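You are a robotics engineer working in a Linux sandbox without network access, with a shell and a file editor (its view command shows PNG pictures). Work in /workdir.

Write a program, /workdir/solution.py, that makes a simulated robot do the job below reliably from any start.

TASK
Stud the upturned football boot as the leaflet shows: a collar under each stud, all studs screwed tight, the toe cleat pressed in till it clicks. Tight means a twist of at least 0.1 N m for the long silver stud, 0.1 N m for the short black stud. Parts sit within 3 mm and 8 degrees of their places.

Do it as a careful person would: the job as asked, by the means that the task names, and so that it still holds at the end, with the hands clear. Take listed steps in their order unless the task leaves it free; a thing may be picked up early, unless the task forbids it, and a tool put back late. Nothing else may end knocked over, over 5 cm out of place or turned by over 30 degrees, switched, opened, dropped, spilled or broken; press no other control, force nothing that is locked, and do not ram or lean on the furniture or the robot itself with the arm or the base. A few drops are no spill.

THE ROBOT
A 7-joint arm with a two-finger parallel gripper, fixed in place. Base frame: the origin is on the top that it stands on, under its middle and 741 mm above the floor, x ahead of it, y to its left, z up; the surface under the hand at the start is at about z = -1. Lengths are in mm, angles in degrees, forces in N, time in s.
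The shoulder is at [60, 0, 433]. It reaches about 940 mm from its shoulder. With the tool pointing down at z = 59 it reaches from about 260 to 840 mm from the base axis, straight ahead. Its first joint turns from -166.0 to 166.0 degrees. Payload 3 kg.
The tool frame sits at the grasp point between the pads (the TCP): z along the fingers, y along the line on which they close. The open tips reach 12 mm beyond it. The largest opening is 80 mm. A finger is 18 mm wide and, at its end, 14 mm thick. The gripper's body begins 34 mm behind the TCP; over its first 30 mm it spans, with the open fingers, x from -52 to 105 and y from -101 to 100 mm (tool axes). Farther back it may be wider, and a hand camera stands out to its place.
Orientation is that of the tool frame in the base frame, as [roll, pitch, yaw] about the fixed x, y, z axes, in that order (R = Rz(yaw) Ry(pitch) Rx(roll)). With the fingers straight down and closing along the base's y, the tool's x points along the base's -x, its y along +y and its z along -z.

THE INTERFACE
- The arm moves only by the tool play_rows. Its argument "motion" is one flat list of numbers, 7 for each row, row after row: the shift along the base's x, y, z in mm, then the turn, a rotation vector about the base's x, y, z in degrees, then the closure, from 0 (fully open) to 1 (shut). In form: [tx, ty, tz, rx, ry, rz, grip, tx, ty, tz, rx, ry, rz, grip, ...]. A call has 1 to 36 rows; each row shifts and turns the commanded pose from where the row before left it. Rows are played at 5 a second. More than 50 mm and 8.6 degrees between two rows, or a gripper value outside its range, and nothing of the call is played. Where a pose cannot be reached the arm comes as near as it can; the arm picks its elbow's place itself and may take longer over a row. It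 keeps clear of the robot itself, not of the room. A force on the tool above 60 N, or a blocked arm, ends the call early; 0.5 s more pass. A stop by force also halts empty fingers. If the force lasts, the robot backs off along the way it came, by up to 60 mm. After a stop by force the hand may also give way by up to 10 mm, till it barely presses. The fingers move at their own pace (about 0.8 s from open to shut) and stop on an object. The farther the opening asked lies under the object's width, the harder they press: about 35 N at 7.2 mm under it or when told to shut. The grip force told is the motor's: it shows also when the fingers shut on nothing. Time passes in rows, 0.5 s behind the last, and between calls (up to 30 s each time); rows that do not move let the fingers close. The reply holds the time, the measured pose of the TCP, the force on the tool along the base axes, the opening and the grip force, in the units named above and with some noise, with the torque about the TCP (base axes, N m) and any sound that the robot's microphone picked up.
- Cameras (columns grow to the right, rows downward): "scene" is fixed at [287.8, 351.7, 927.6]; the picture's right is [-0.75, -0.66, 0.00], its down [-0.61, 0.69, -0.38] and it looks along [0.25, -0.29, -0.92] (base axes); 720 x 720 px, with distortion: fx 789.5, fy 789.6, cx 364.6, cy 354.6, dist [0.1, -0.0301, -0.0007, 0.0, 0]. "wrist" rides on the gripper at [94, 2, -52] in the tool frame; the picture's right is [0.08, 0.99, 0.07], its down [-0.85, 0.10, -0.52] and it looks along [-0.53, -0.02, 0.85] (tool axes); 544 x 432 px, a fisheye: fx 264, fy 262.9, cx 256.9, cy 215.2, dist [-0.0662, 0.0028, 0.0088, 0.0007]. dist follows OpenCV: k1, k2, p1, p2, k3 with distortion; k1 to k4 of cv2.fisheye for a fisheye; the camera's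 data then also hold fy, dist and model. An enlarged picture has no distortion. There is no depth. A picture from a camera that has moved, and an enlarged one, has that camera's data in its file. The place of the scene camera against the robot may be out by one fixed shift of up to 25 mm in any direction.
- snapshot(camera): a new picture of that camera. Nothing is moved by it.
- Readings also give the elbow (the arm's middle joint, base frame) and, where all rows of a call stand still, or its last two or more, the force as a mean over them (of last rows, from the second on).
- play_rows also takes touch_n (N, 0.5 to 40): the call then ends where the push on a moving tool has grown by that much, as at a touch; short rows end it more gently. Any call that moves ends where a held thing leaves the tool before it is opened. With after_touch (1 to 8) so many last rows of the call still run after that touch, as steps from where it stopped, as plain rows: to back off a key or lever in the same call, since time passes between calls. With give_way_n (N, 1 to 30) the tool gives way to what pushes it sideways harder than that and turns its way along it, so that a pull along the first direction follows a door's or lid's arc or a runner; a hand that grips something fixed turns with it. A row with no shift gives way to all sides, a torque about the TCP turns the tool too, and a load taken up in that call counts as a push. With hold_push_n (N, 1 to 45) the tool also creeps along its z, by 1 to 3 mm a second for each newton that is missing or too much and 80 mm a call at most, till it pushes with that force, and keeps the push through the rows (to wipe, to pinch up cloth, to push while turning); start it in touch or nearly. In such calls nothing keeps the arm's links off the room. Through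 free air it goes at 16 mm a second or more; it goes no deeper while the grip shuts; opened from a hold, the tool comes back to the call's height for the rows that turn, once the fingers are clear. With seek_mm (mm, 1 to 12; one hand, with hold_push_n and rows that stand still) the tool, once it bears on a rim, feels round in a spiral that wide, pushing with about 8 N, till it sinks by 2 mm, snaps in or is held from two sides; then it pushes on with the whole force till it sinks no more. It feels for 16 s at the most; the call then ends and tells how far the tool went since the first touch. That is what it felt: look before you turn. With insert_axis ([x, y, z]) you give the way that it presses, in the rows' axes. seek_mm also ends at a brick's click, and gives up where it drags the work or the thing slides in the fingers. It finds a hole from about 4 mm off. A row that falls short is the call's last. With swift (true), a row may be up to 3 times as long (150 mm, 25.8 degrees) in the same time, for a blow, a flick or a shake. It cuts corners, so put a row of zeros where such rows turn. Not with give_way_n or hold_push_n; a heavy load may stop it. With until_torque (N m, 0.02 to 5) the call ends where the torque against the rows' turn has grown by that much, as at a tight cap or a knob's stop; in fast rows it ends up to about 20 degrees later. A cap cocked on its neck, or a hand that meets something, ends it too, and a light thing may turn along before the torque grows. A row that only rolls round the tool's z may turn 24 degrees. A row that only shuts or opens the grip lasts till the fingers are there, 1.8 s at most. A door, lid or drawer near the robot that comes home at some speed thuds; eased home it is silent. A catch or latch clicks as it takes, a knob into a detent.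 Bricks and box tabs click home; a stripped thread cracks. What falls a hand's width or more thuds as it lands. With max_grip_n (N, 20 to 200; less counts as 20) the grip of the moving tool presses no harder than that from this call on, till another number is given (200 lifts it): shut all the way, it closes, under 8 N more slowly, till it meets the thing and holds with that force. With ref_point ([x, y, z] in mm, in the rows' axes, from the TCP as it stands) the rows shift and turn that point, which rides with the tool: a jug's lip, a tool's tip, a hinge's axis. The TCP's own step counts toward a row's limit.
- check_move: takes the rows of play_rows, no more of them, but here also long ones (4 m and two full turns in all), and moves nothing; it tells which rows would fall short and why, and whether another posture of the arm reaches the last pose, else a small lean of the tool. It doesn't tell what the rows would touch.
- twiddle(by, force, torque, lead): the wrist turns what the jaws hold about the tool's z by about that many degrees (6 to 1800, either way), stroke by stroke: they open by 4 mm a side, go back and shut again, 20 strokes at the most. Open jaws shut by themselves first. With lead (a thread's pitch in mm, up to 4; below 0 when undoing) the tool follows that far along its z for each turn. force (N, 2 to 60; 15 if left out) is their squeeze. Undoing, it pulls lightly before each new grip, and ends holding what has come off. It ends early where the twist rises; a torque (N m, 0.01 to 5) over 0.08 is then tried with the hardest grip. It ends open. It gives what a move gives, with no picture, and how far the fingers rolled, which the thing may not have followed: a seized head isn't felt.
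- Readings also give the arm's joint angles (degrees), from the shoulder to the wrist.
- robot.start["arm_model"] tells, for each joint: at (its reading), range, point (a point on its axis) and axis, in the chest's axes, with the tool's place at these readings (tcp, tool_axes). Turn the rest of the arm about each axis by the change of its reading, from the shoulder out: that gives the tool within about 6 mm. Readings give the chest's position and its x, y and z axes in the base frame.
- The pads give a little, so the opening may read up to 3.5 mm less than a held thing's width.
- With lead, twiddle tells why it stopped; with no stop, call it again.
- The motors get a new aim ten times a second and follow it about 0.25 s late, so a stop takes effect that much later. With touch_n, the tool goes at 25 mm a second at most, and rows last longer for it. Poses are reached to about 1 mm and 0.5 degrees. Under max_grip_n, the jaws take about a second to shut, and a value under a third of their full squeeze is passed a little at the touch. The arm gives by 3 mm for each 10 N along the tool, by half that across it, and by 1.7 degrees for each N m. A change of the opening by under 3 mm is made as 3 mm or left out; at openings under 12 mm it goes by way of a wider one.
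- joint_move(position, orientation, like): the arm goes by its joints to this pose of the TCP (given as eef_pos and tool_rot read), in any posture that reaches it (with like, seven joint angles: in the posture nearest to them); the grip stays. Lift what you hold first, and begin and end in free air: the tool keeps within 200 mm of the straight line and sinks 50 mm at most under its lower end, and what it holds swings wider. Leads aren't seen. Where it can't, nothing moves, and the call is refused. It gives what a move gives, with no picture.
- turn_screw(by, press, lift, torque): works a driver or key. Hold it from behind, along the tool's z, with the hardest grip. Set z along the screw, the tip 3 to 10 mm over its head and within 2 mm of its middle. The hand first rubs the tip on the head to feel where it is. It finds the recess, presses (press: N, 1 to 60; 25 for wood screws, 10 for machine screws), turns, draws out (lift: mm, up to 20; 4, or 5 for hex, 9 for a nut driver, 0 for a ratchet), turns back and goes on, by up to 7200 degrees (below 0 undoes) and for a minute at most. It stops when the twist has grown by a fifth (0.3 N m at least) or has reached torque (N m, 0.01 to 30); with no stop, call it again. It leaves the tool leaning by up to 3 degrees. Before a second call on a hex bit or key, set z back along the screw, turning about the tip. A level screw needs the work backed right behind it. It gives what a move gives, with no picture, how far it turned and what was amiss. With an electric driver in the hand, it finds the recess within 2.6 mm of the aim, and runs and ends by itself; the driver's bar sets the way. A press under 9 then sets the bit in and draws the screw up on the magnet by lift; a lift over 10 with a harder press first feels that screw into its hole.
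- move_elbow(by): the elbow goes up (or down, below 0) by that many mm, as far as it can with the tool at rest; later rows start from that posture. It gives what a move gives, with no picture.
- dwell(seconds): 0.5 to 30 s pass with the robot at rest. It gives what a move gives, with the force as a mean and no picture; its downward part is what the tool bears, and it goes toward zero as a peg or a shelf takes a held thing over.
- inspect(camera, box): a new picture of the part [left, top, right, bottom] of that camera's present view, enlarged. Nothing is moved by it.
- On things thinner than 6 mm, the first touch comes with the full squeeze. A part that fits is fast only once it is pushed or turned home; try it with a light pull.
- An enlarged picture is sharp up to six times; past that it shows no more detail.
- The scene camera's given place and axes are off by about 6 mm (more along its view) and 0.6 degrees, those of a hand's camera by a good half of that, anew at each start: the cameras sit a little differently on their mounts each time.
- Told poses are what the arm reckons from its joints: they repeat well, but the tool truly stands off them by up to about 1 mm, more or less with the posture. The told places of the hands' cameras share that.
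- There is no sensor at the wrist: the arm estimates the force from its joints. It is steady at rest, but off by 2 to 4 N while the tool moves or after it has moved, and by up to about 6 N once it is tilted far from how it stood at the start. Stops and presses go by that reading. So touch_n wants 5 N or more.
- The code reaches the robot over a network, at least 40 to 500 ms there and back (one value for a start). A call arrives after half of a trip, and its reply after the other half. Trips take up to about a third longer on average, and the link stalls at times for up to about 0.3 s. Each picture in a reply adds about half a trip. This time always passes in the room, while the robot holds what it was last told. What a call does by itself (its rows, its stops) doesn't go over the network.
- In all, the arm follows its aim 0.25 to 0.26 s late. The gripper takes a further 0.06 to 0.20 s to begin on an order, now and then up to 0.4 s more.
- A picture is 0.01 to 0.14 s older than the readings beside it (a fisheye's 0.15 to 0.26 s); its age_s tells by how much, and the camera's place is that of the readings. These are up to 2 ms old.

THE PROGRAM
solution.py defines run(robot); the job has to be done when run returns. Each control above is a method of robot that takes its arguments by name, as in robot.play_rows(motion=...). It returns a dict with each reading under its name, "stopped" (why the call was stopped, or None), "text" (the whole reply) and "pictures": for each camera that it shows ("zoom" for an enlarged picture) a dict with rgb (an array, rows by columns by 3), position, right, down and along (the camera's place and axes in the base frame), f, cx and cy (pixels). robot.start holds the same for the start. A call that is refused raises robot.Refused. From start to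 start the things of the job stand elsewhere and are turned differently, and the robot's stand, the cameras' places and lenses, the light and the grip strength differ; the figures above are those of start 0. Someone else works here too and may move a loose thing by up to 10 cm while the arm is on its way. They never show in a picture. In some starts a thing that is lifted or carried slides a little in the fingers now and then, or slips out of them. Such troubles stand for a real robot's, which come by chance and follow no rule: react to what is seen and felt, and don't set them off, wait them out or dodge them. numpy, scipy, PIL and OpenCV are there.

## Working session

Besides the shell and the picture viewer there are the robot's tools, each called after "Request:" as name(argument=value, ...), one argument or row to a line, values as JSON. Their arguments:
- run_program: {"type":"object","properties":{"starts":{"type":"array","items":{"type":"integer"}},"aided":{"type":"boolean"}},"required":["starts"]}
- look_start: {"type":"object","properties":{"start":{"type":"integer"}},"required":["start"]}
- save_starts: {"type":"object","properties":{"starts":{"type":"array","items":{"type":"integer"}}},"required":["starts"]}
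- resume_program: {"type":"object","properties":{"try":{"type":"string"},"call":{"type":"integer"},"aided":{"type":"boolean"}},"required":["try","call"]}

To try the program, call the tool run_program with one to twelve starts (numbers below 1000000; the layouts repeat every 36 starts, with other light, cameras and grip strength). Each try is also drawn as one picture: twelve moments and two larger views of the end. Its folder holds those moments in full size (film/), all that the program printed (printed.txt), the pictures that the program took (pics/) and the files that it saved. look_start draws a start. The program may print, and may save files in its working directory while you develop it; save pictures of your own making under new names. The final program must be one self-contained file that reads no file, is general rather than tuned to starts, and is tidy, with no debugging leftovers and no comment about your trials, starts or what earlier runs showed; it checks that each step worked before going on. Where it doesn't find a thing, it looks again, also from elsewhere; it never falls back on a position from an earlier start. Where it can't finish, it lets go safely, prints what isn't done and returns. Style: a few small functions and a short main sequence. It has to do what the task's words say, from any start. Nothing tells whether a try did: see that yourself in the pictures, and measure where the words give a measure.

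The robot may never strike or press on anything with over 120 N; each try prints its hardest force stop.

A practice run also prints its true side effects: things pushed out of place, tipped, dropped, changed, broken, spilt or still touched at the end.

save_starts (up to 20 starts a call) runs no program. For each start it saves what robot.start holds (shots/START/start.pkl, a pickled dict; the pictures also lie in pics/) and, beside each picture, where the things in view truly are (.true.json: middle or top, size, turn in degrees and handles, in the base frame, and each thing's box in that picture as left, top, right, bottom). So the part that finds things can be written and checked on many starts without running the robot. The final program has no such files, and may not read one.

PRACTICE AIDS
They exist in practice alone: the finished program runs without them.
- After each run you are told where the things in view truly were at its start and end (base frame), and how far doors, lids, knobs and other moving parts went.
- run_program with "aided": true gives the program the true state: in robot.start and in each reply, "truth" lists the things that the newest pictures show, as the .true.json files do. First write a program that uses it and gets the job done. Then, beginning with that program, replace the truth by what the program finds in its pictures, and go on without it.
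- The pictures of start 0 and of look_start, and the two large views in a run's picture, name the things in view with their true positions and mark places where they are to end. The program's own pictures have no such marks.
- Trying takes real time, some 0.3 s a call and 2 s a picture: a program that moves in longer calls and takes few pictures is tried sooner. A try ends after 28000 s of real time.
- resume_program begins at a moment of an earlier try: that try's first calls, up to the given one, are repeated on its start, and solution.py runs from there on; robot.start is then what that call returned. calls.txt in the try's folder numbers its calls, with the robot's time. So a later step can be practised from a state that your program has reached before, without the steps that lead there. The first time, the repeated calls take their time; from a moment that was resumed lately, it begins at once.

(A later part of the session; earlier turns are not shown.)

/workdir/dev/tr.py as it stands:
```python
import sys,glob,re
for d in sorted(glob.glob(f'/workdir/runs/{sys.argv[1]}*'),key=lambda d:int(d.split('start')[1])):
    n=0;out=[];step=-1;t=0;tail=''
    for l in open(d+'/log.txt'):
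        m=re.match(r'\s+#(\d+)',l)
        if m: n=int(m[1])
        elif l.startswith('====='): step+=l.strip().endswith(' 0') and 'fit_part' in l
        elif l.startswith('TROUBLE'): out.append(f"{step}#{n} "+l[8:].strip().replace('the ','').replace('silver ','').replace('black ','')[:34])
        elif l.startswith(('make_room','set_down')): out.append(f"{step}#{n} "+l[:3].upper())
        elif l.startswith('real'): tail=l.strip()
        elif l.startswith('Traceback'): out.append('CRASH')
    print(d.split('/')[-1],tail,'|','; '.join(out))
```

Request:
run_program(
  starts=[79,115,85,86,87,88,89,90,91,96,97,98],
)

```text
start 79: the program ran to its end; ended at 2902 s after 1110 calls; force stops 0; side effects: none; picture: runs/035_start79/film.png
truly, at the start (base frame, mm): blue stud collar middle [288.0, 522.0, 12.0], turned -147.0 degrees; blue stud collar middle [407.0, 246.0, 12.0], turned -119.0 degrees; orange stud collar middle [370.0, 391.0, 12.0], turned -8.0 degrees; orange stud collar middle [405.0, 556.0, 12.0], turned 118.0 degrees; orange stud collar middle [237.0, 638.0, -1.0], turned 44.0 degrees; orange stud collar middle [432.0, 449.0, -1.0], turned -116.0 degrees; long silver stud middle [314.0, -20.0, 16.0], turned -82.0 degrees; long silver stud middle [270.0, 63.0, 31.0], turned 119.0 degrees; short black stud middle [311.0, 47.0, 31.0], turned -132.0 degrees; short black stud middle [343.0, 60.0, 31.0], turned -88.0 degrees; short black stud middle [263.0, -12.0, 16.0], turned 135.0 degrees; short black stud middle [335.0, 15.0, 31.0], turned -123.0 degrees; white toe cleat middle [181.0, 500.0, 24.0], turned 90.0 degrees; studding leaflet middle [546.0, 279.0, 127.0], turned -89.0 degrees; football boot stand middle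 [274.0, 282.0, 71.0], turned -89.0 degrees; studding board middle [276.0, 275.0, 9.0], turned -89.0 degrees
truly, at the end (base frame, mm): blue stud collar middle [323.0, 369.0, 133.0], turned -144.0 degrees; blue stud collar middle [280.0, 365.0, 133.0], turned -113.0 degrees; orange stud collar middle [347.0, 191.0, 133.0], turned -24.0 degrees; orange stud collar middle [285.0, 239.0, 133.0], turned 44.0 degrees; orange stud collar middle [345.0, 246.0, 133.0], turned 34.0 degrees; orange stud collar middle [287.0, 186.0, 133.0], turned 80.0 degrees; long silver stud middle [323.0, 369.0, 142.0], turned 22.0 degrees; long silver stud middle [280.0, 365.0, 142.0], turned 11.0 degrees; short black stud middle [285.0, 239.0, 140.0], turned 139.0 degrees; short black stud middle [345.0, 245.0, 140.0], turned 94.0 degrees; short black stud middle [287.0, 185.0, 140.0], turned 18.0 degrees; short black stud middle [347.0, 191.0, 140.0], turned 110.0 degrees; white toe cleat middle [318.0, 149.0, 130.0], turned 96.0 degrees; football boot stand middle [311.0, 270.0, 71.0], turned -84.0 degrees; studding board middle [276.0, 275.0, 9.0], turned -89.0 degrees; studding leaflet middle [546.0, 279.0, 127.0], turned -89.0 degrees

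start 115: the program ran to its end; ended at 1646 s after 763 calls; force stops 0; side effects: stud stand was pushed out of place; picture: runs/035_start115/film.png
truly, at the start (base frame, mm): blue stud collar middle [288.0, 522.0, 12.0], turned -147.0 degrees; blue stud collar middle [407.0, 246.0, 12.0], turned -119.0 degrees; orange stud collar middle [370.0, 391.0, 12.0], turned -8.0 degrees; orange stud collar middle [405.0, 556.0, 12.0], turned 118.0 degrees; orange stud collar middle [237.0, 638.0, -1.0], turned 44.0 degrees; orange stud collar middle [435.0, 448.0, -1.0], turned -112.0 degrees; long silver stud middle [314.0, -20.0, 16.0], turned -82.0 degrees; long silver stud middle [270.0, 63.0, 31.0], turned 119.0 degrees; short black stud middle [311.0, 47.0, 31.0], turned -132.0 degrees; short black stud middle [343.0, 60.0, 31.0], turned -88.0 degrees; short black stud middle [263.0, -12.0, 16.0], turned 135.0 degrees; short black stud middle [335.0, 15.0, 31.0], turned -123.0 degrees; white toe cleat middle [181.0, 500.0, 24.0], turned 90.0 degrees; studding leaflet middle [546.0, 279.0, 127.0], turned -89.0 degrees; football boot stand middle [274.0, 282.0, 71.0], turned -89.0 degrees; studding board middle [276.0, 275.0, 9.0], turned -89.0 degrees
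truly, at the end (base frame, mm): blue stud collar middle [220.0, 346.0, 133.0], turned -146.0 degrees; blue stud collar middle [176.0, 344.0, 133.0], turned -115.0 degrees; orange stud collar middle [233.0, 168.0, 133.0], turned -51.0 degrees; orange stud collar middle [174.0, 219.0, 133.0], turned 119.0 degrees; orange stud collar middle [234.0, 222.0, 133.0], turned 38.0 degrees; orange stud collar middle [173.0, 165.0, 133.0], turned 52.0 degrees; long silver stud middle [219.0, 346.0, 142.0], turned 20.0 degrees; long silver stud middle [176.0, 344.0, 142.0], turned 8.0 degrees; short black stud middle [310.0, 47.0, 31.0], turned -131.0 degrees; short black stud middle [234.0, 222.0, 141.0], turned 69.0 degrees; short black stud middle [263.0, -12.0, 16.0], turned 136.0 degrees; short black stud middle [335.0, 15.0, 31.0], turned -122.0 degrees; white toe cleat middle [174.0, 498.0, 24.0], turned 91.0 degrees; football boot stand middle [202.0, 248.0, 71.0], turned -87.0 degrees; studding board middle [272.0, 274.0, 9.0], turned -88.0 degrees; studding leaflet middle [546.0, 279.0, 127.0], turned -89.0 degrees
Not fitted: 4 x black stud, 1 x cleat (a pose is out of reach).

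start 85: the program ran to its end; ended at 1955 s after 593 calls; force stops 0; side effects: none; picture: runs/035_start85/film.png
truly, at the start (base frame, mm): blue stud collar middle [775.0, 249.0, -4.0], turned 133.0 degrees; blue stud collar middle [619.0, 224.0, 8.0], turned 167.0 degrees; orange stud collar middle [656.0, 53.0, -4.0], turned 22.0 degrees; orange stud collar middle [735.0, 191.0, 8.0], turned -147.0 degrees; orange stud collar middle [645.0, 278.0, 8.0], turned -160.0 degrees; orange stud collar middle [692.0, 190.0, 8.0], turned 180.0 degrees; long silver stud middle [380.0, -63.0, 21.0], turned -128.0 degrees; long silver stud middle [413.0, -35.0, 21.0], turned 60.0 degrees; short black stud middle [384.0, -2.0, 19.0], turned 116.0 degrees; short black stud middle [352.0, -31.0, 19.0], turned -106.0 degrees; short black stud middle [323.0, 1.0, 19.0], turned -90.0 degrees; short black stud middle [355.0, 30.0, 19.0], turned 74.0 degrees; white toe cleat middle [610.0, 304.0, 18.0], turned 39.0 degrees; football boot stand middle [515.0, 113.0, 59.0], turned -139.0 degrees; studding leaflet middle [706.0, -84.0, 125.0], turned -137.0 degrees; studding board middle [515.0, 113.0, 5.0], turned -139.0 degrees
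truly, at the end (base frame, mm): blue stud collar middle [544.0, 204.0, 113.0], turned 111.0 degrees; blue stud collar middle [569.0, 176.0, 113.0], turned 169.0 degrees; orange stud collar middle [422.0, 106.0, 113.0], turned 22.0 degrees; orange stud collar middle [459.0, 135.0, 113.0], turned -152.0 degrees; orange stud collar middle [494.0, 97.0, 113.0], turned -148.0 degrees; orange stud collar middle [458.0, 67.0, 113.0], turned 180.0 degrees; long silver stud middle [544.0, 204.0, 121.0], turned -85.0 degrees; long silver stud middle [569.0, 176.0, 121.0], turned 104.0 degrees; short black stud middle [457.0, 67.0, 119.0], turned 162.0 degrees; short black stud middle [494.0, 96.0, 119.0], turned -48.0 degrees; short black stud middle [458.0, 135.0, 119.0], turned -35.0 degrees; short black stud middle [422.0, 105.0, 119.0], turned 137.0 degrees; white toe cleat middle [413.0, 65.0, 110.0], turned 42.0 degrees; football boot stand middle [494.0, 133.0, 59.0], turned -138.0 degrees; studding board middle [515.0, 113.0, 5.0], turned -139.0 degrees; studding leaflet middle [706.0, -84.0, 125.0], turned -137.0 degrees

start 86: the program ran to its end; ended at 3786 s after 887 calls; force stops 0; side effects: none; picture: runs/035_start86/film.png
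truly, at the start (base frame, mm): blue stud collar middle [268.0, 291.0, 9.0], turned -141.0 degrees; blue stud collar middle [362.0, 465.0, -3.0], turned -30.0 degrees; orange stud collar middle [229.0, 428.0, 9.0], turned -80.0 degrees; orange stud collar middle [227.0, 340.0, 9.0], turned 114.0 degrees; orange stud collar middle [175.0, 279.0, -3.0], turned 16.0 degrees; orange stud collar middle [410.0, 461.0, -3.0], turned 16.0 degrees; long silver stud middle [640.0, 372.0, 22.0], turned -9.0 degrees; long silver stud middle [642.0, 286.0, 22.0], turned 134.0 degrees; short black stud middle [641.0, 329.0, 20.0], turned 131.0 degrees; short black stud middle [685.0, 287.0, 20.0], turned 60.0 degrees; short black stud middle [684.0, 330.0, 20.0], turned -103.0 degrees; short black stud middle [683.0, 374.0, 20.0], turned 1.0 degrees; white toe cleat middle [272.0, 240.0, 19.0], turned -179.0 degrees; football boot stand middle [467.0, 325.0, 60.0], turned 1.0 degrees
truly, at the end (base frame, mm): blue stud collar middle [384.0, 312.0, 114.0], turned -134.0 degrees; blue stud collar middle [384.0, 274.0, 114.0], turned -23.0 degrees; orange stud collar middle [132.0, 161.0, -3.0], turned 168.0 degrees; orange stud collar middle [492.0, 324.0, 114.0], turned 92.0 degrees; orange stud collar middle [539.0, 323.0, 114.0], turned 44.0 degrees; orange stud collar middle [493.0, 271.0, 114.0], turned 16.0 degrees; long silver stud middle [384.0, 274.0, 122.0], turned 29.0 degrees; long silver stud middle [383.0, 312.0, 122.0], turned 155.0 degrees; short black stud middle [641.0, 329.0, 20.0], turned 131.0 degrees; short black stud middle [685.0, 287.0, 20.0], turned 60.0 degrees; short black stud middle [684.0, 330.0, 20.0], turned -103.0 degrees; short black stud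 middle [683.0, 373.0, 20.0], turned 1.0 degrees; white toe cleat middle [272.0, 239.0, 19.0], turned -179.0 degrees; football boot stand middle [468.0, 295.0, 60.0], turned 2.0 degrees; studding board middle [467.0, 324.0, 6.0], turned 1.0 degrees; studding leaflet middle [460.0, 594.0, 126.0], turned 1.0 degrees
Not fitted: 1 x orange collar, 4 x black stud, 1 x cleat (there is no room to take the orange collar).

start 87: the program ran to its end; ended at 2072 s after 619 calls; force stops 0; side effects: none; picture: runs/035_start87/film.png
truly, at the start (base frame, mm): blue stud collar middle [782.0, 139.0, 9.0], turned 86.0 degrees; blue stud collar middle [711.0, 219.0, 9.0], turned -14.0 degrees; orange stud collar middle [771.0, 188.0, 9.0], turned 99.0 degrees; orange stud collar middle [666.0, 49.0, 9.0], turned 54.0 degrees; orange stud collar middle [784.0, 321.0, -3.0], turned 161.0 degrees; orange stud collar middle [726.0, 99.0, 9.0], turned -81.0 degrees; long silver stud middle [376.0, -74.0, 23.0], turned 165.0 degrees; long silver stud middle [380.0, -11.0, 23.0], turned -130.0 degrees; short black stud middle [410.0, -44.0, 21.0], turned -20.0 degrees; short black stud middle [440.0, -78.0, 21.0], turned -138.0 degrees; short black stud middle [346.0, -41.0, 21.0], turned 38.0 degrees; short black stud middle [407.0, -108.0, 21.0], turned 6.0 degrees; white toe cleat middle [641.0, 277.0, 19.0], turned 42.0 degrees; studding leaflet middle [709.0, -128.0, 126.0], turned -140.0 degrees; orange buffing cloth middle [310.0, -303.0, 8.0], its own corners [[291.0, -252.0, -6.0], [209.0, -241.0, 5.0], [402.0, -357.0, -6.0], [424.0, -278.0, -6.0]], 30% lying open; football boot stand middle [544.0, 77.0, 62.0], turned -138.0 degrees
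truly, at the end (base frame, mm): blue stud collar middle [603.0, 141.0, 118.0], turned 87.0 degrees; blue stud collar middle [576.0, 170.0, 118.0], turned -14.0 degrees; orange stud collar middle [487.0, 27.0, 118.0], turned 100.0 degrees; orange stud collar middle [450.0, 67.0, 118.0], turned 33.0 degrees; orange stud collar middle [488.0, 98.0, 118.0], turned 124.0 degrees; orange stud collar middle [525.0, 58.0, 118.0], turned -73.0 degrees; long silver stud middle [602.0, 141.0, 126.0], turned 172.0 degrees; long silver stud middle [576.0, 170.0, 126.0], turned -143.0 degrees; short black stud middle [450.0, 67.0, 124.0], turned -24.0 degrees; short black stud middle [487.0, 27.0, 124.0], turned -128.0 degrees; short black stud middle [487.0, 98.0, 124.0], turned 33.0 degrees; short black stud middle [525.0, 58.0, 124.0], turned -7.0 degrees; white toe cleat middle [440.0, 25.0, 116.0], turned 43.0 degrees; football boot stand middle [524.0, 96.0, 62.0], turned -137.0 degrees; studding board middle [544.0, 77.0, 6.0], turned -138.0 degrees; studding leaflet middle [709.0, -128.0, 126.0], turned -140.0 degrees

start 88: the program ran to its end; ended at 2156 s after 600 calls; force stops 0; side effects: none; picture: runs/035_start88/film.png
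truly, at the start (base frame, mm): blue stud collar middle [291.0, 398.0, -1.0], turned -152.0 degrees; blue stud collar middle [331.0, 216.0, 10.0], turned 15.0 degrees; orange stud collar middle [322.0, 323.0, 10.0], turned 82.0 degrees; orange stud collar middle [336.0, 283.0, 10.0], turned -47.0 degrees; orange stud collar middle [506.0, 328.0, 10.0], turned -160.0 degrees; orange stud collar middle [580.0, 321.0, 10.0], turned -16.0 degrees; long silver stud middle [722.0, 257.0, 23.0], turned 148.0 degrees; long silver stud middle [718.0, 214.0, 23.0], turned 120.0 degrees; short black stud middle [713.0, 171.0, 21.0], turned 107.0 degrees; short black stud middle [760.0, 210.0, 21.0], turned -26.0 degrees; short black stud middle [756.0, 167.0, 21.0], turned -6.0 degrees; short black stud middle [765.0, 252.0, 21.0], turned 155.0 degrees; white toe cleat middle [343.0, 172.0, 20.0], turned 174.0 degrees; blue work t-shirt middle [78.0, 401.0, 38.0], its own corners (two of the hem, then the upper outer ends) [[76.0, 306.0, -2.0], [60.0, 413.0, -4.0], [198.0, 308.0, 7.0], [11.0, 338.0, -4.0]], the middle of its top edge [120.0, 507.0, -1.0], 12% lying open; football boot stand middle [546.0, 231.0, 61.0], turned -6.0 degrees
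truly, at the end (base frame, mm): blue stud collar middle [462.0, 218.0, 114.0], turned -163.0 degrees; blue stud collar middle [464.0, 255.0, 114.0], turned 18.0 degrees; orange stud collar middle [619.0, 253.0, 114.0], turned 86.0 degrees; orange stud collar middle [573.0, 258.0, 114.0], turned -44.0 degrees; orange stud collar middle [617.0, 201.0, 114.0], turned -158.0 degrees; orange stud collar middle [570.0, 206.0, 114.0], turned 22.0 degrees; long silver stud middle [464.0, 255.0, 122.0], turned -165.0 degrees; long silver stud middle [462.0, 218.0, 122.0], turned 176.0 degrees; short black stud middle [573.0, 258.0, 120.0], turned 176.0 degrees; short black stud middle [616.0, 201.0, 120.0], turned 10.0 degrees; short black stud middle [619.0, 253.0, 120.0], turned 24.0 degrees; short black stud middle [570.0, 206.0, 120.0], turned -171.0 degrees; white toe cleat middle [651.0, 222.0, 112.0], turned 177.0 degrees; football boot stand middle [547.0, 232.0, 61.0], turned -3.0 degrees; studding board middle [546.0, 231.0, 7.0], turned -6.0 degrees; studding leaflet middle [628.0, 506.0, 127.0], turned -5.0 degrees

start 89: the program ran to its end; ended at 1876 s after 606 calls; force stops 0; side effects: none; picture: runs/035_start89/film.png
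truly, at the start (base frame, mm): blue stud collar middle [393.0, -334.0, 7.0], turned 122.0 degrees; blue stud collar middle [638.0, -371.0, -5.0], turned 136.0 degrees; orange stud collar middle [657.0, -293.0, 7.0], turned -6.0 degrees; orange stud collar middle [698.0, -278.0, 7.0], turned 16.0 degrees; orange stud collar middle [775.0, -229.0, -5.0], turned -96.0 degrees; orange stud collar middle [593.0, -181.0, 7.0], turned 155.0 degrees; long silver stud middle [228.0, -213.0, 22.0], turned 134.0 degrees; long silver stud middle [182.0, -165.0, 22.0], turned 132.0 degrees; short black stud middle [181.0, -213.0, 20.0], turned -47.0 degrees; short black stud middle [227.0, -261.0, 20.0], turned 85.0 degrees; short black stud middle [229.0, -166.0, 20.0], turned -168.0 degrees; short black stud middle [180.0, -260.0, 20.0], turned 134.0 degrees; white toe cleat middle [635.0, -134.0, 19.0], turned -1.0 degrees; football boot stand middle [418.0, -217.0, 64.0], turned 179.0 degrees; studding board middle [418.0, -217.0, 4.0], turned 179.0 degrees; studding leaflet middle [361.0, -484.0, 124.0], turned -178.0 degrees
truly, at the end (base frame, mm): blue stud collar middle [506.0, -178.0, 122.0], turned 128.0 degrees; blue stud collar middle [508.0, -220.0, 122.0], turned 134.0 degrees; orange stud collar middle [339.0, -235.0, 122.0], turned -10.0 degrees; orange stud collar middle [335.0, -178.0, 122.0], turned 16.0 degrees; orange stud collar middle [387.0, -178.0, 122.0], turned -92.0 degrees; orange stud collar middle [390.0, -235.0, 122.0], turned 145.0 degrees; long silver stud middle [506.0, -178.0, 131.0], turned 39.0 degrees; long silver stud middle [509.0, -219.0, 131.0], turned 72.0 degrees; short black stud middle [387.0, -178.0, 129.0], turned -108.0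 degrees; short black stud middle [339.0, -235.0, 129.0], turned -1.0 degrees; short black stud middle [336.0, -178.0, 129.0], turned -77.0 degrees; short black stud middle [390.0, -235.0, 129.0], turned 43.0 degrees; white toe cleat middle [300.0, -206.0, 120.0], turned -177.0 degrees; football boot stand middle [415.0, -204.0, 64.0], turned -177.0 degrees; studding board middle [418.0, -217.0, 4.0], turned 179.0 degrees; studding leaflet middle [361.0, -484.0, 124.0], turned -178.0 degrees

start 90: the program ran to its end; ended at 937 s after 381 calls; force stops 0; side effects: none; picture: runs/035_start90/film.png
truly, at the start (base frame, mm): blue stud collar middle [761.0, -349.0, 10.0], turned 67.0 degrees; blue stud collar middle [532.0, -400.0, 10.0], turned 165.0 degrees; orange stud collar middle [645.0, -428.0, 10.0], turned 89.0 degrees; orange stud collar middle [740.0, -417.0, 10.0], turned -126.0 degrees; orange stud collar middle [810.0, -277.0, -2.0], turned 142.0 degrees; orange stud collar middle [650.0, -379.0, 10.0], turned 8.0 degrees; long silver stud middle [252.0, -316.0, 25.0], turned -79.0 degrees; long silver stud middle [299.0, -314.0, 25.0], turned -159.0 degrees; short black stud middle [297.0, -267.0, 23.0], turned 117.0 degrees; short black stud middle [301.0, -362.0, 23.0], turned -173.0 degrees; short black stud middle [250.0, -269.0, 23.0], turned 145.0 degrees; short black stud middle [253.0, -363.0, 23.0], turned -178.0 degrees; white toe cleat middle [702.0, -212.0, 21.0], turned -3.0 degrees
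truly, at the end (base frame, mm): blue stud collar middle [583.0, -287.0, 125.0], turned 69.0 degrees; blue stud collar middle [379.0, -476.0, -2.0], turned -26.0 degrees; orange stud collar middle [646.0, -429.0, 10.0], turned 89.0 degrees; orange stud collar middle [741.0, -417.0, 10.0], turned -126.0 degrees; orange stud collar middle [810.0, -277.0, -2.0], turned 142.0 degrees; orange stud collar middle [651.0, -380.0, 10.0], turned 8.0 degrees; long silver stud middle [253.0, -317.0, 25.0], turned -79.0 degrees; long silver stud middle [300.0, -315.0, 25.0], turned -159.0 degrees; short black stud middle [298.0, -268.0, 23.0], turned 117.0 degrees; short black stud middle [302.0, -362.0, 23.0], turned -173.0 degrees; short black stud middle [251.0, -269.0, 23.0], turned 145.0 degrees; short black stud middle [255.0, -364.0, 23.0], turned -178.0 degrees; white toe cleat middle [703.0, -212.0, 21.0], turned -3.0 degrees; football boot stand middle [490.0, -271.0, 67.0], turned -177.0 degrees; studding board middle [490.0, -308.0, 7.0], turned -178.0 degrees; studding leaflet middle [535.0, -575.0, 126.0], turned -177.0 degrees
Not fitted: 1 x blue collar, 2 x silver stud, 4 x orange collar, 4 x black stud, 1 x cleat (the fingers do not get down round the blue collar).

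start 91: the program ran to its end; ended at 1665 s after 523 calls; force stops 0; side effects: none; picture: runs/035_start91/film.png
truly, at the start (base frame, mm): blue stud collar middle [623.0, -196.0, 12.0], turned 48.0 degrees; blue stud collar middle [588.0, -378.0, 0.0], turned 92.0 degrees; orange stud collar middle [608.0, -243.0, 12.0], turned -104.0 degrees; orange stud collar middle [671.0, -251.0, 12.0], turned -53.0 degrees; orange stud collar middle [716.0, -182.0, 0.0], turned -127.0 degrees; orange stud collar middle [667.0, -337.0, 12.0], turned -108.0 degrees; long silver stud middle [177.0, -276.0, 27.0], turned -30.0 degrees; long silver stud middle [229.0, -318.0, 27.0], turned 47.0 degrees; short black stud middle [223.0, -271.0, 25.0], turned -154.0 degrees; short black stud middle [218.0, -224.0, 25.0], turned -109.0 degrees; short black stud middle [171.0, -229.0, 25.0], turned -170.0 degrees; short black stud middle [182.0, -323.0, 25.0], turned -174.0 degrees; white toe cleat middle [617.0, -139.0, 23.0], turned 6.0 degrees; studding leaflet middle [442.0, -518.0, 128.0], turned -174.0 degrees; football boot stand middle [412.0, -250.0, 68.0], turned -174.0 degrees; studding board middle [412.0, -250.0, 9.0], turned -174.0 degrees
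truly, at the end (base frame, mm): blue stud collar middle [507.0, -260.0, 127.0], turned 40.0 degrees; blue stud collar middle [502.0, -219.0, 127.0], turned 72.0 degrees; orange stud collar middle [390.0, -282.0, 127.0], turned -110.0 degrees; orange stud collar middle [338.0, -284.0, 127.0], turned -54.0 degrees; orange stud collar middle [383.0, -225.0, 127.0], turned -135.0 degrees; orange stud collar middle [332.0, -227.0, 127.0], turned -108.0 degrees; long silver stud middle [507.0, -260.0, 135.0], turned -20.0 degrees; long silver stud middle [502.0, -219.0, 135.0], turned 53.0 degrees; short black stud middle [338.0, -284.0, 133.0], turned -136.0 degrees; short black stud middle [332.0, -227.0, 133.0], turned -49.0 degrees; short black stud middle [383.0, -225.0, 133.0], turned -158.0 degrees; short black stud middle [389.0, -282.0, 133.0], turned -158.0 degrees; white toe cleat middle [298.0, -257.0, 124.0], turned 6.0 degrees; football boot stand middle [412.0, -249.0, 68.0], turned -174.0 degrees; studding board middle [412.0, -250.0, 9.0], turned -174.0 degrees; studding leaflet middle [442.0, -518.0, 128.0], turned -174.0 degrees

start 96: the program ran to its end; ended at 2246 s after 637 calls; force stops 0; side effects: none; picture: runs/035_start96/film.png
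truly, at the start (base frame, mm): blue stud collar middle [786.0, 208.0, 13.0], turned -179.0 degrees; blue stud collar middle [698.0, 96.0, 13.0], turned -87.0 degrees; orange stud collar middle [780.0, 148.0, 2.0], turned 151.0 degrees; orange stud collar middle [711.0, 228.0, 13.0], turned -74.0 degrees; orange stud collar middle [703.0, 314.0, 13.0], turned 54.0 degrees; orange stud collar middle [735.0, 202.0, 13.0], turned 28.0 degrees; long silver stud middle [383.0, 32.0, 26.0], turned 55.0 degrees; long silver stud middle [440.0, -32.0, 26.0], turned -102.0 degrees; short black stud middle [412.0, 0.0, 25.0], turned 160.0 degrees; short black stud middle [408.0, -60.0, 25.0], turned 15.0 degrees; short black stud middle [351.0, 4.0, 25.0], turned -138.0 degrees; short black stud middle [380.0, -28.0, 25.0], turned -63.0 degrees; white toe cleat middle [633.0, 303.0, 23.0], turned 40.0 degrees; football boot stand middle [540.0, 115.0, 64.0], turned -138.0 degrees; studding board middle [540.0, 115.0, 10.0], turned -138.0 degrees
truly, at the end (base frame, mm): blue stud collar middle [595.0, 176.0, 117.0], turned -177.0 degrees; blue stud collar middle [570.0, 203.0, 117.0], turned -86.0 degrees; orange stud collar middle [450.0, 106.0, 117.0], turned 64.0 degrees; orange stud collar middle [521.0, 97.0, 117.0], turned -70.0 degrees; orange stud collar middle [486.0, 135.0, 117.0], turned 51.0 degrees; orange stud collar middle [485.0, 68.0, 117.0], turned 30.0 degrees; long silver stud middle [595.0, 176.0, 125.0], turned -2.0 degrees; long silver stud middle [570.0, 203.0, 125.0], turned -144.0 degrees; short black stud middle [486.0, 136.0, 123.0], turned 103.0 degrees; short black stud middle [485.0, 68.0, 123.0], turned -32.0 degrees; short black stud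 middle [449.0, 106.0, 123.0], turned 178.0 degrees; short black stud middle [521.0, 97.0, 123.0], turned -100.0 degrees; white toe cleat middle [440.0, 66.0, 114.0], turned 42.0 degrees; football boot stand middle [520.0, 133.0, 64.0], turned -138.0 degrees; studding board middle [540.0, 114.0, 10.0], turned -138.0 degrees; studding leaflet middle [651.0, -152.0, 131.0], turned -138.0 degrees

start 97: the program ran to its end; ended at 2035 s after 588 calls; force stops 0; side effects: none; picture: runs/035_start97/film.png
truly, at the start (base frame, mm): blue stud collar middle [762.0, -273.0, 11.0], turned 53.0 degrees; blue stud collar middle [692.0, -183.0, 11.0], turned 49.0 degrees; orange stud collar middle [596.0, -280.0, 11.0], turned 91.0 degrees; orange stud collar middle [741.0, -139.0, 11.0], turned -74.0 degrees; orange stud collar middle [783.0, -103.0, 11.0], turned -114.0 degrees; orange stud collar middle [644.0, -314.0, -2.0], turned -174.0 degrees; long silver stud middle [322.0, -249.0, 26.0], turned 124.0 degrees; long silver stud middle [274.0, -255.0, 26.0], turned 160.0 degrees; short black stud middle [316.0, -202.0, 24.0], turned 36.0 degrees; short black stud middle [268.0, -207.0, 24.0], turned 14.0 degrees; short black stud middle [263.0, -160.0, 24.0], turned -96.0 degrees; short black stud middle [310.0, -154.0, 24.0], turned -47.0 degrees; white toe cleat middle [714.0, -64.0, 22.0], turned 7.0 degrees; football boot stand middle [507.0, -178.0, 68.0], turned -173.0 degrees; studding leaflet middle [539.0, -453.0, 127.0], turned -174.0 degrees; studding board middle [507.0, -178.0, 7.0], turned -173.0 degrees
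truly, at the end (base frame, mm): blue stud collar middle [594.0, -118.0, 127.0], turned 55.0 degrees; blue stud collar middle [599.0, -159.0, 127.0], turned 57.0 degrees; orange stud collar middle [480.0, -184.0, 127.0], turned 68.0 degrees; orange stud collar middle [429.0, -187.0, 127.0], turned -64.0 degrees; orange stud collar middle [473.0, -126.0, 127.0], turned -115.0 degrees; orange stud collar middle [422.0, -130.0, 127.0], turned -174.0 degrees; long silver stud middle [599.0, -160.0, 136.0], turned -166.0 degrees; long silver stud middle [594.0, -118.0, 136.0], turned -122.0 degrees; short black stud middle [428.0, -187.0, 134.0], turned 129.0 degrees; short black stud middle [481.0, -184.0, 134.0], turned 115.0 degrees; short black stud middle [473.0, -126.0, 134.0], turned -18.0 degrees; short black stud middle [421.0, -129.0, 134.0], turned -110.0 degrees; white toe cleat middle [387.0, -160.0, 124.0], turned 7.0 degrees; football boot stand middle [504.0, -150.0, 68.0], turned -173.0 degrees; studding board middle [504.0, -152.0, 7.0], turned -173.0 degrees; studding leaflet middle [539.0, -453.0, 127.0], turned -174.0 degrees

start 98: the program ran to its end; ended at 2319 s after 659 calls; force stops 0; side effects: none; picture: runs/035_start98/film.png
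truly, at the start (base frame, mm): blue stud collar middle [336.0, 331.0, 7.0], turned 14.0 degrees; blue stud collar middle [341.0, 248.0, 7.0], turned -131.0 degrees; orange stud collar middle [273.0, 302.0, 7.0], turned 118.0 degrees; orange stud collar middle [284.0, 344.0, 7.0], turned 0.0 degrees; orange stud collar middle [177.0, 231.0, -6.0], turned -105.0 degrees; orange stud collar middle [465.0, 365.0, 7.0], turned 158.0 degrees; long silver stud middle [706.0, 213.0, 21.0], turned -128.0 degrees; long silver stud middle [706.0, 306.0, 21.0], turned -61.0 degrees; short black stud middle [706.0, 260.0, 19.0], turned -136.0 degrees; short black stud middle [753.0, 259.0, 19.0], turned 29.0 degrees; short black stud middle [753.0, 213.0, 19.0], turned -164.0 degrees; short black stud middle [753.0, 306.0, 19.0], turned -149.0 degrees; white toe cleat middle [304.0, 173.0, 18.0], turned -3.0 degrees; football boot stand middle [517.0, 260.0, 63.0], turned 0.0 degrees; studding leaflet middle [424.0, 519.0, 123.0], turned 2.0 degrees; studding board middle [517.0, 260.0, 4.0], turned 0.0 degrees
truly, at the end (base frame, mm): blue stud collar middle [429.0, 232.0, 121.0], turned 26.0 degrees; blue stud collar middle [425.0, 272.0, 121.0], turned -126.0 degrees; orange stud collar middle [598.0, 236.0, 121.0], turned 106.0 degrees; orange stud collar middle [542.0, 292.0, 121.0], turned 12.0 degrees; orange stud collar middle [593.0, 293.0, 121.0], turned -109.0 degrees; orange stud collar middle [547.0, 235.0, 121.0], turned 160.0 degrees; long silver stud middle [428.0, 232.0, 129.0], turned 172.0 degrees; long silver stud middle [425.0, 272.0, 129.0], turned -138.0 degrees; short black stud middle [593.0, 293.0, 127.0], turned 162.0 degrees; short black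 stud middle [547.0, 235.0, 127.0], turned -24.0 degrees; short black stud middle [598.0, 236.0, 127.0], turned 147.0 degrees; short black stud middle [542.0, 291.0, 127.0], turned 147.0 degrees; white toe cleat middle [632.0, 265.0, 118.0], turned 5.0 degrees; football boot stand middle [518.0, 260.0, 63.0], turned 5.0 degrees; studding board middle [518.0, 259.0, 4.0], turned 0.0 degrees; studding leaflet middle [424.0, 519.0, 123.0], turned 2.0 degrees
```

```bash
cd /workdir && python3 dev/tr.py 035 | tail -60; wc -l src/*.py
```

```text
035_start79 real 3967.41 cpu 370.67 | 1#102 MAK; 2#163 SET; 3#229 SET; 7#370 MAK; 7#385 MAK; 7#400 MAK; 7#416 MAK; 7#446 SET; 7#452 MAK; 7#488 SET; 8#538 SET; 9#617 SET; 10#694 SET; 10#715 SET; 10#750 a pose is out of reach; 10#764 a pose is out of reach; 10#802 stud does not go in; 10#811 SET; 10#846 a pose is out of reach; 10#881 stud does not come tight; 11#928 SET; 11#938 MAK; 11#952 MAK; 11#967 MAK; 11#980 MAK; 11#994 MAK; 11#1015 stud is not where it was
035_start85 real 3056.34 cpu 193.46 | 0#73 hand is stopped on its way; 7#307 MAK
035_start86 real 5250.26 cpu 2144.02 | 4#232 orange collar is not where it was; 5#268 hand is stopped on its way; 6#335 MAK; 7#371 there is no room to take orange co; 7#375 there is no room to take orange co; 7#379 there is no room to take orange co; 7#430 there is no room to take orange co; 7#434 there is no room to take orange co; 7#495 there is no room to take orange co; 7#544 there is no room to take orange co; 7#548 there is no room to take orange co; 7#625 no orange collar is to be seen; 7#658 there is no room to take orange co; 7#737 no orange collar is to be seen; 7#787 there is no room to take orange co; 7#858 no orange collar is to be seen; 7#885 there is no room to take orange co
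035_start87 real 3335.53 cpu 324.13 | 0#73 blue collar is not where it was; 7#343 MAK
035_start88 real 3387.66 cpu 224.14 | 6#282 MAK; 8#351 stud is not where it was; 12#555 MAK
035_start89 real 2959.48 cpu 207.39 | 1#89 MAK; 11#453 MAK; 11#472 MAK; 12#531 MAK
035_start90 real 1687.49 cpu 408.09 | 1#146 MAK; 1#170 hand is stopped on its way; 1#199 MAK; 1#221 fingers do not get down round blue; 1#234 fingers do not get down round blue; 1#247 fingers do not get down round blue; 1#260 fingers do not get down round blue; 1#273 fingers do not get down round blue; 1#286 fingers do not get down round blue; 1#299 fingers do not get down round blue; 1#312 fingers do not get down round blue; 1#325 fingers do not get down round blue; 1#338 fingers do not get down round blue; 1#351 fingers do not get down round blue; 1#364 fingers do not get down round blue; 1#377 fingers do not get down round blue
035_start91 real 2778.80 cpu 174.89 | 
035_start96 real 3413.29 cpu 222.18 | 6#269 hand is stopped on its way; 7#319 MAK; 7#354 SET; 7#378 SET
035_start97 real 3165.12 cpu 212.08 | 7#307 MAK
035_start98 real 3454.52 cpu 421.32 | 5#287 a pose is out of reach; 6#322 MAK; 7#385 orange collar is not where it was; 12#608 MAK
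035_start115 real 2586.90 cpu 289.41 | 1#103 MAK; 2#160 SET; 3#228 SET; 3#261 SET; 7#393 MAK; 7#406 MAK; 7#423 MAK; 7#437 MAK; 7#459 fingers do not get down round oran; 7#463 MAK; 7#493 SET; 7#520 SET; 8#568 SET; 8#623 a pose is out of reach; 8#632 a pose is out of reach; 8#641 a pose is out of reach; 8#641 a pose is out of reach; 8#650 a pose is out of reach; 8#659 a pose is out of reach; 8#668 a pose is out of reach; 8#677 a pose is out of reach; 8#686 a pose is out of reach; 8#695 a pose is out of reach; 8#704 a pose is out of reach; 8#713 a pose is out of reach; 8#722 a pose is out of reach; 8#731 a pose is out of reach; 8#740 a pose is out of reach; 8#749 a pose is out of reach; 8#758 a pose is out of reach
   45 src/00_head.py
  223 src/10_view.py
   54 src/20_shapes.py
  236 src/25_arm.py
   75 src/30_find.py
  272 src/40_bench.py
  134 src/50_room.py
  239 src/60_fetch.py
  169 src/70_fit.py
   72 src/80_main.py
 1519 total
```

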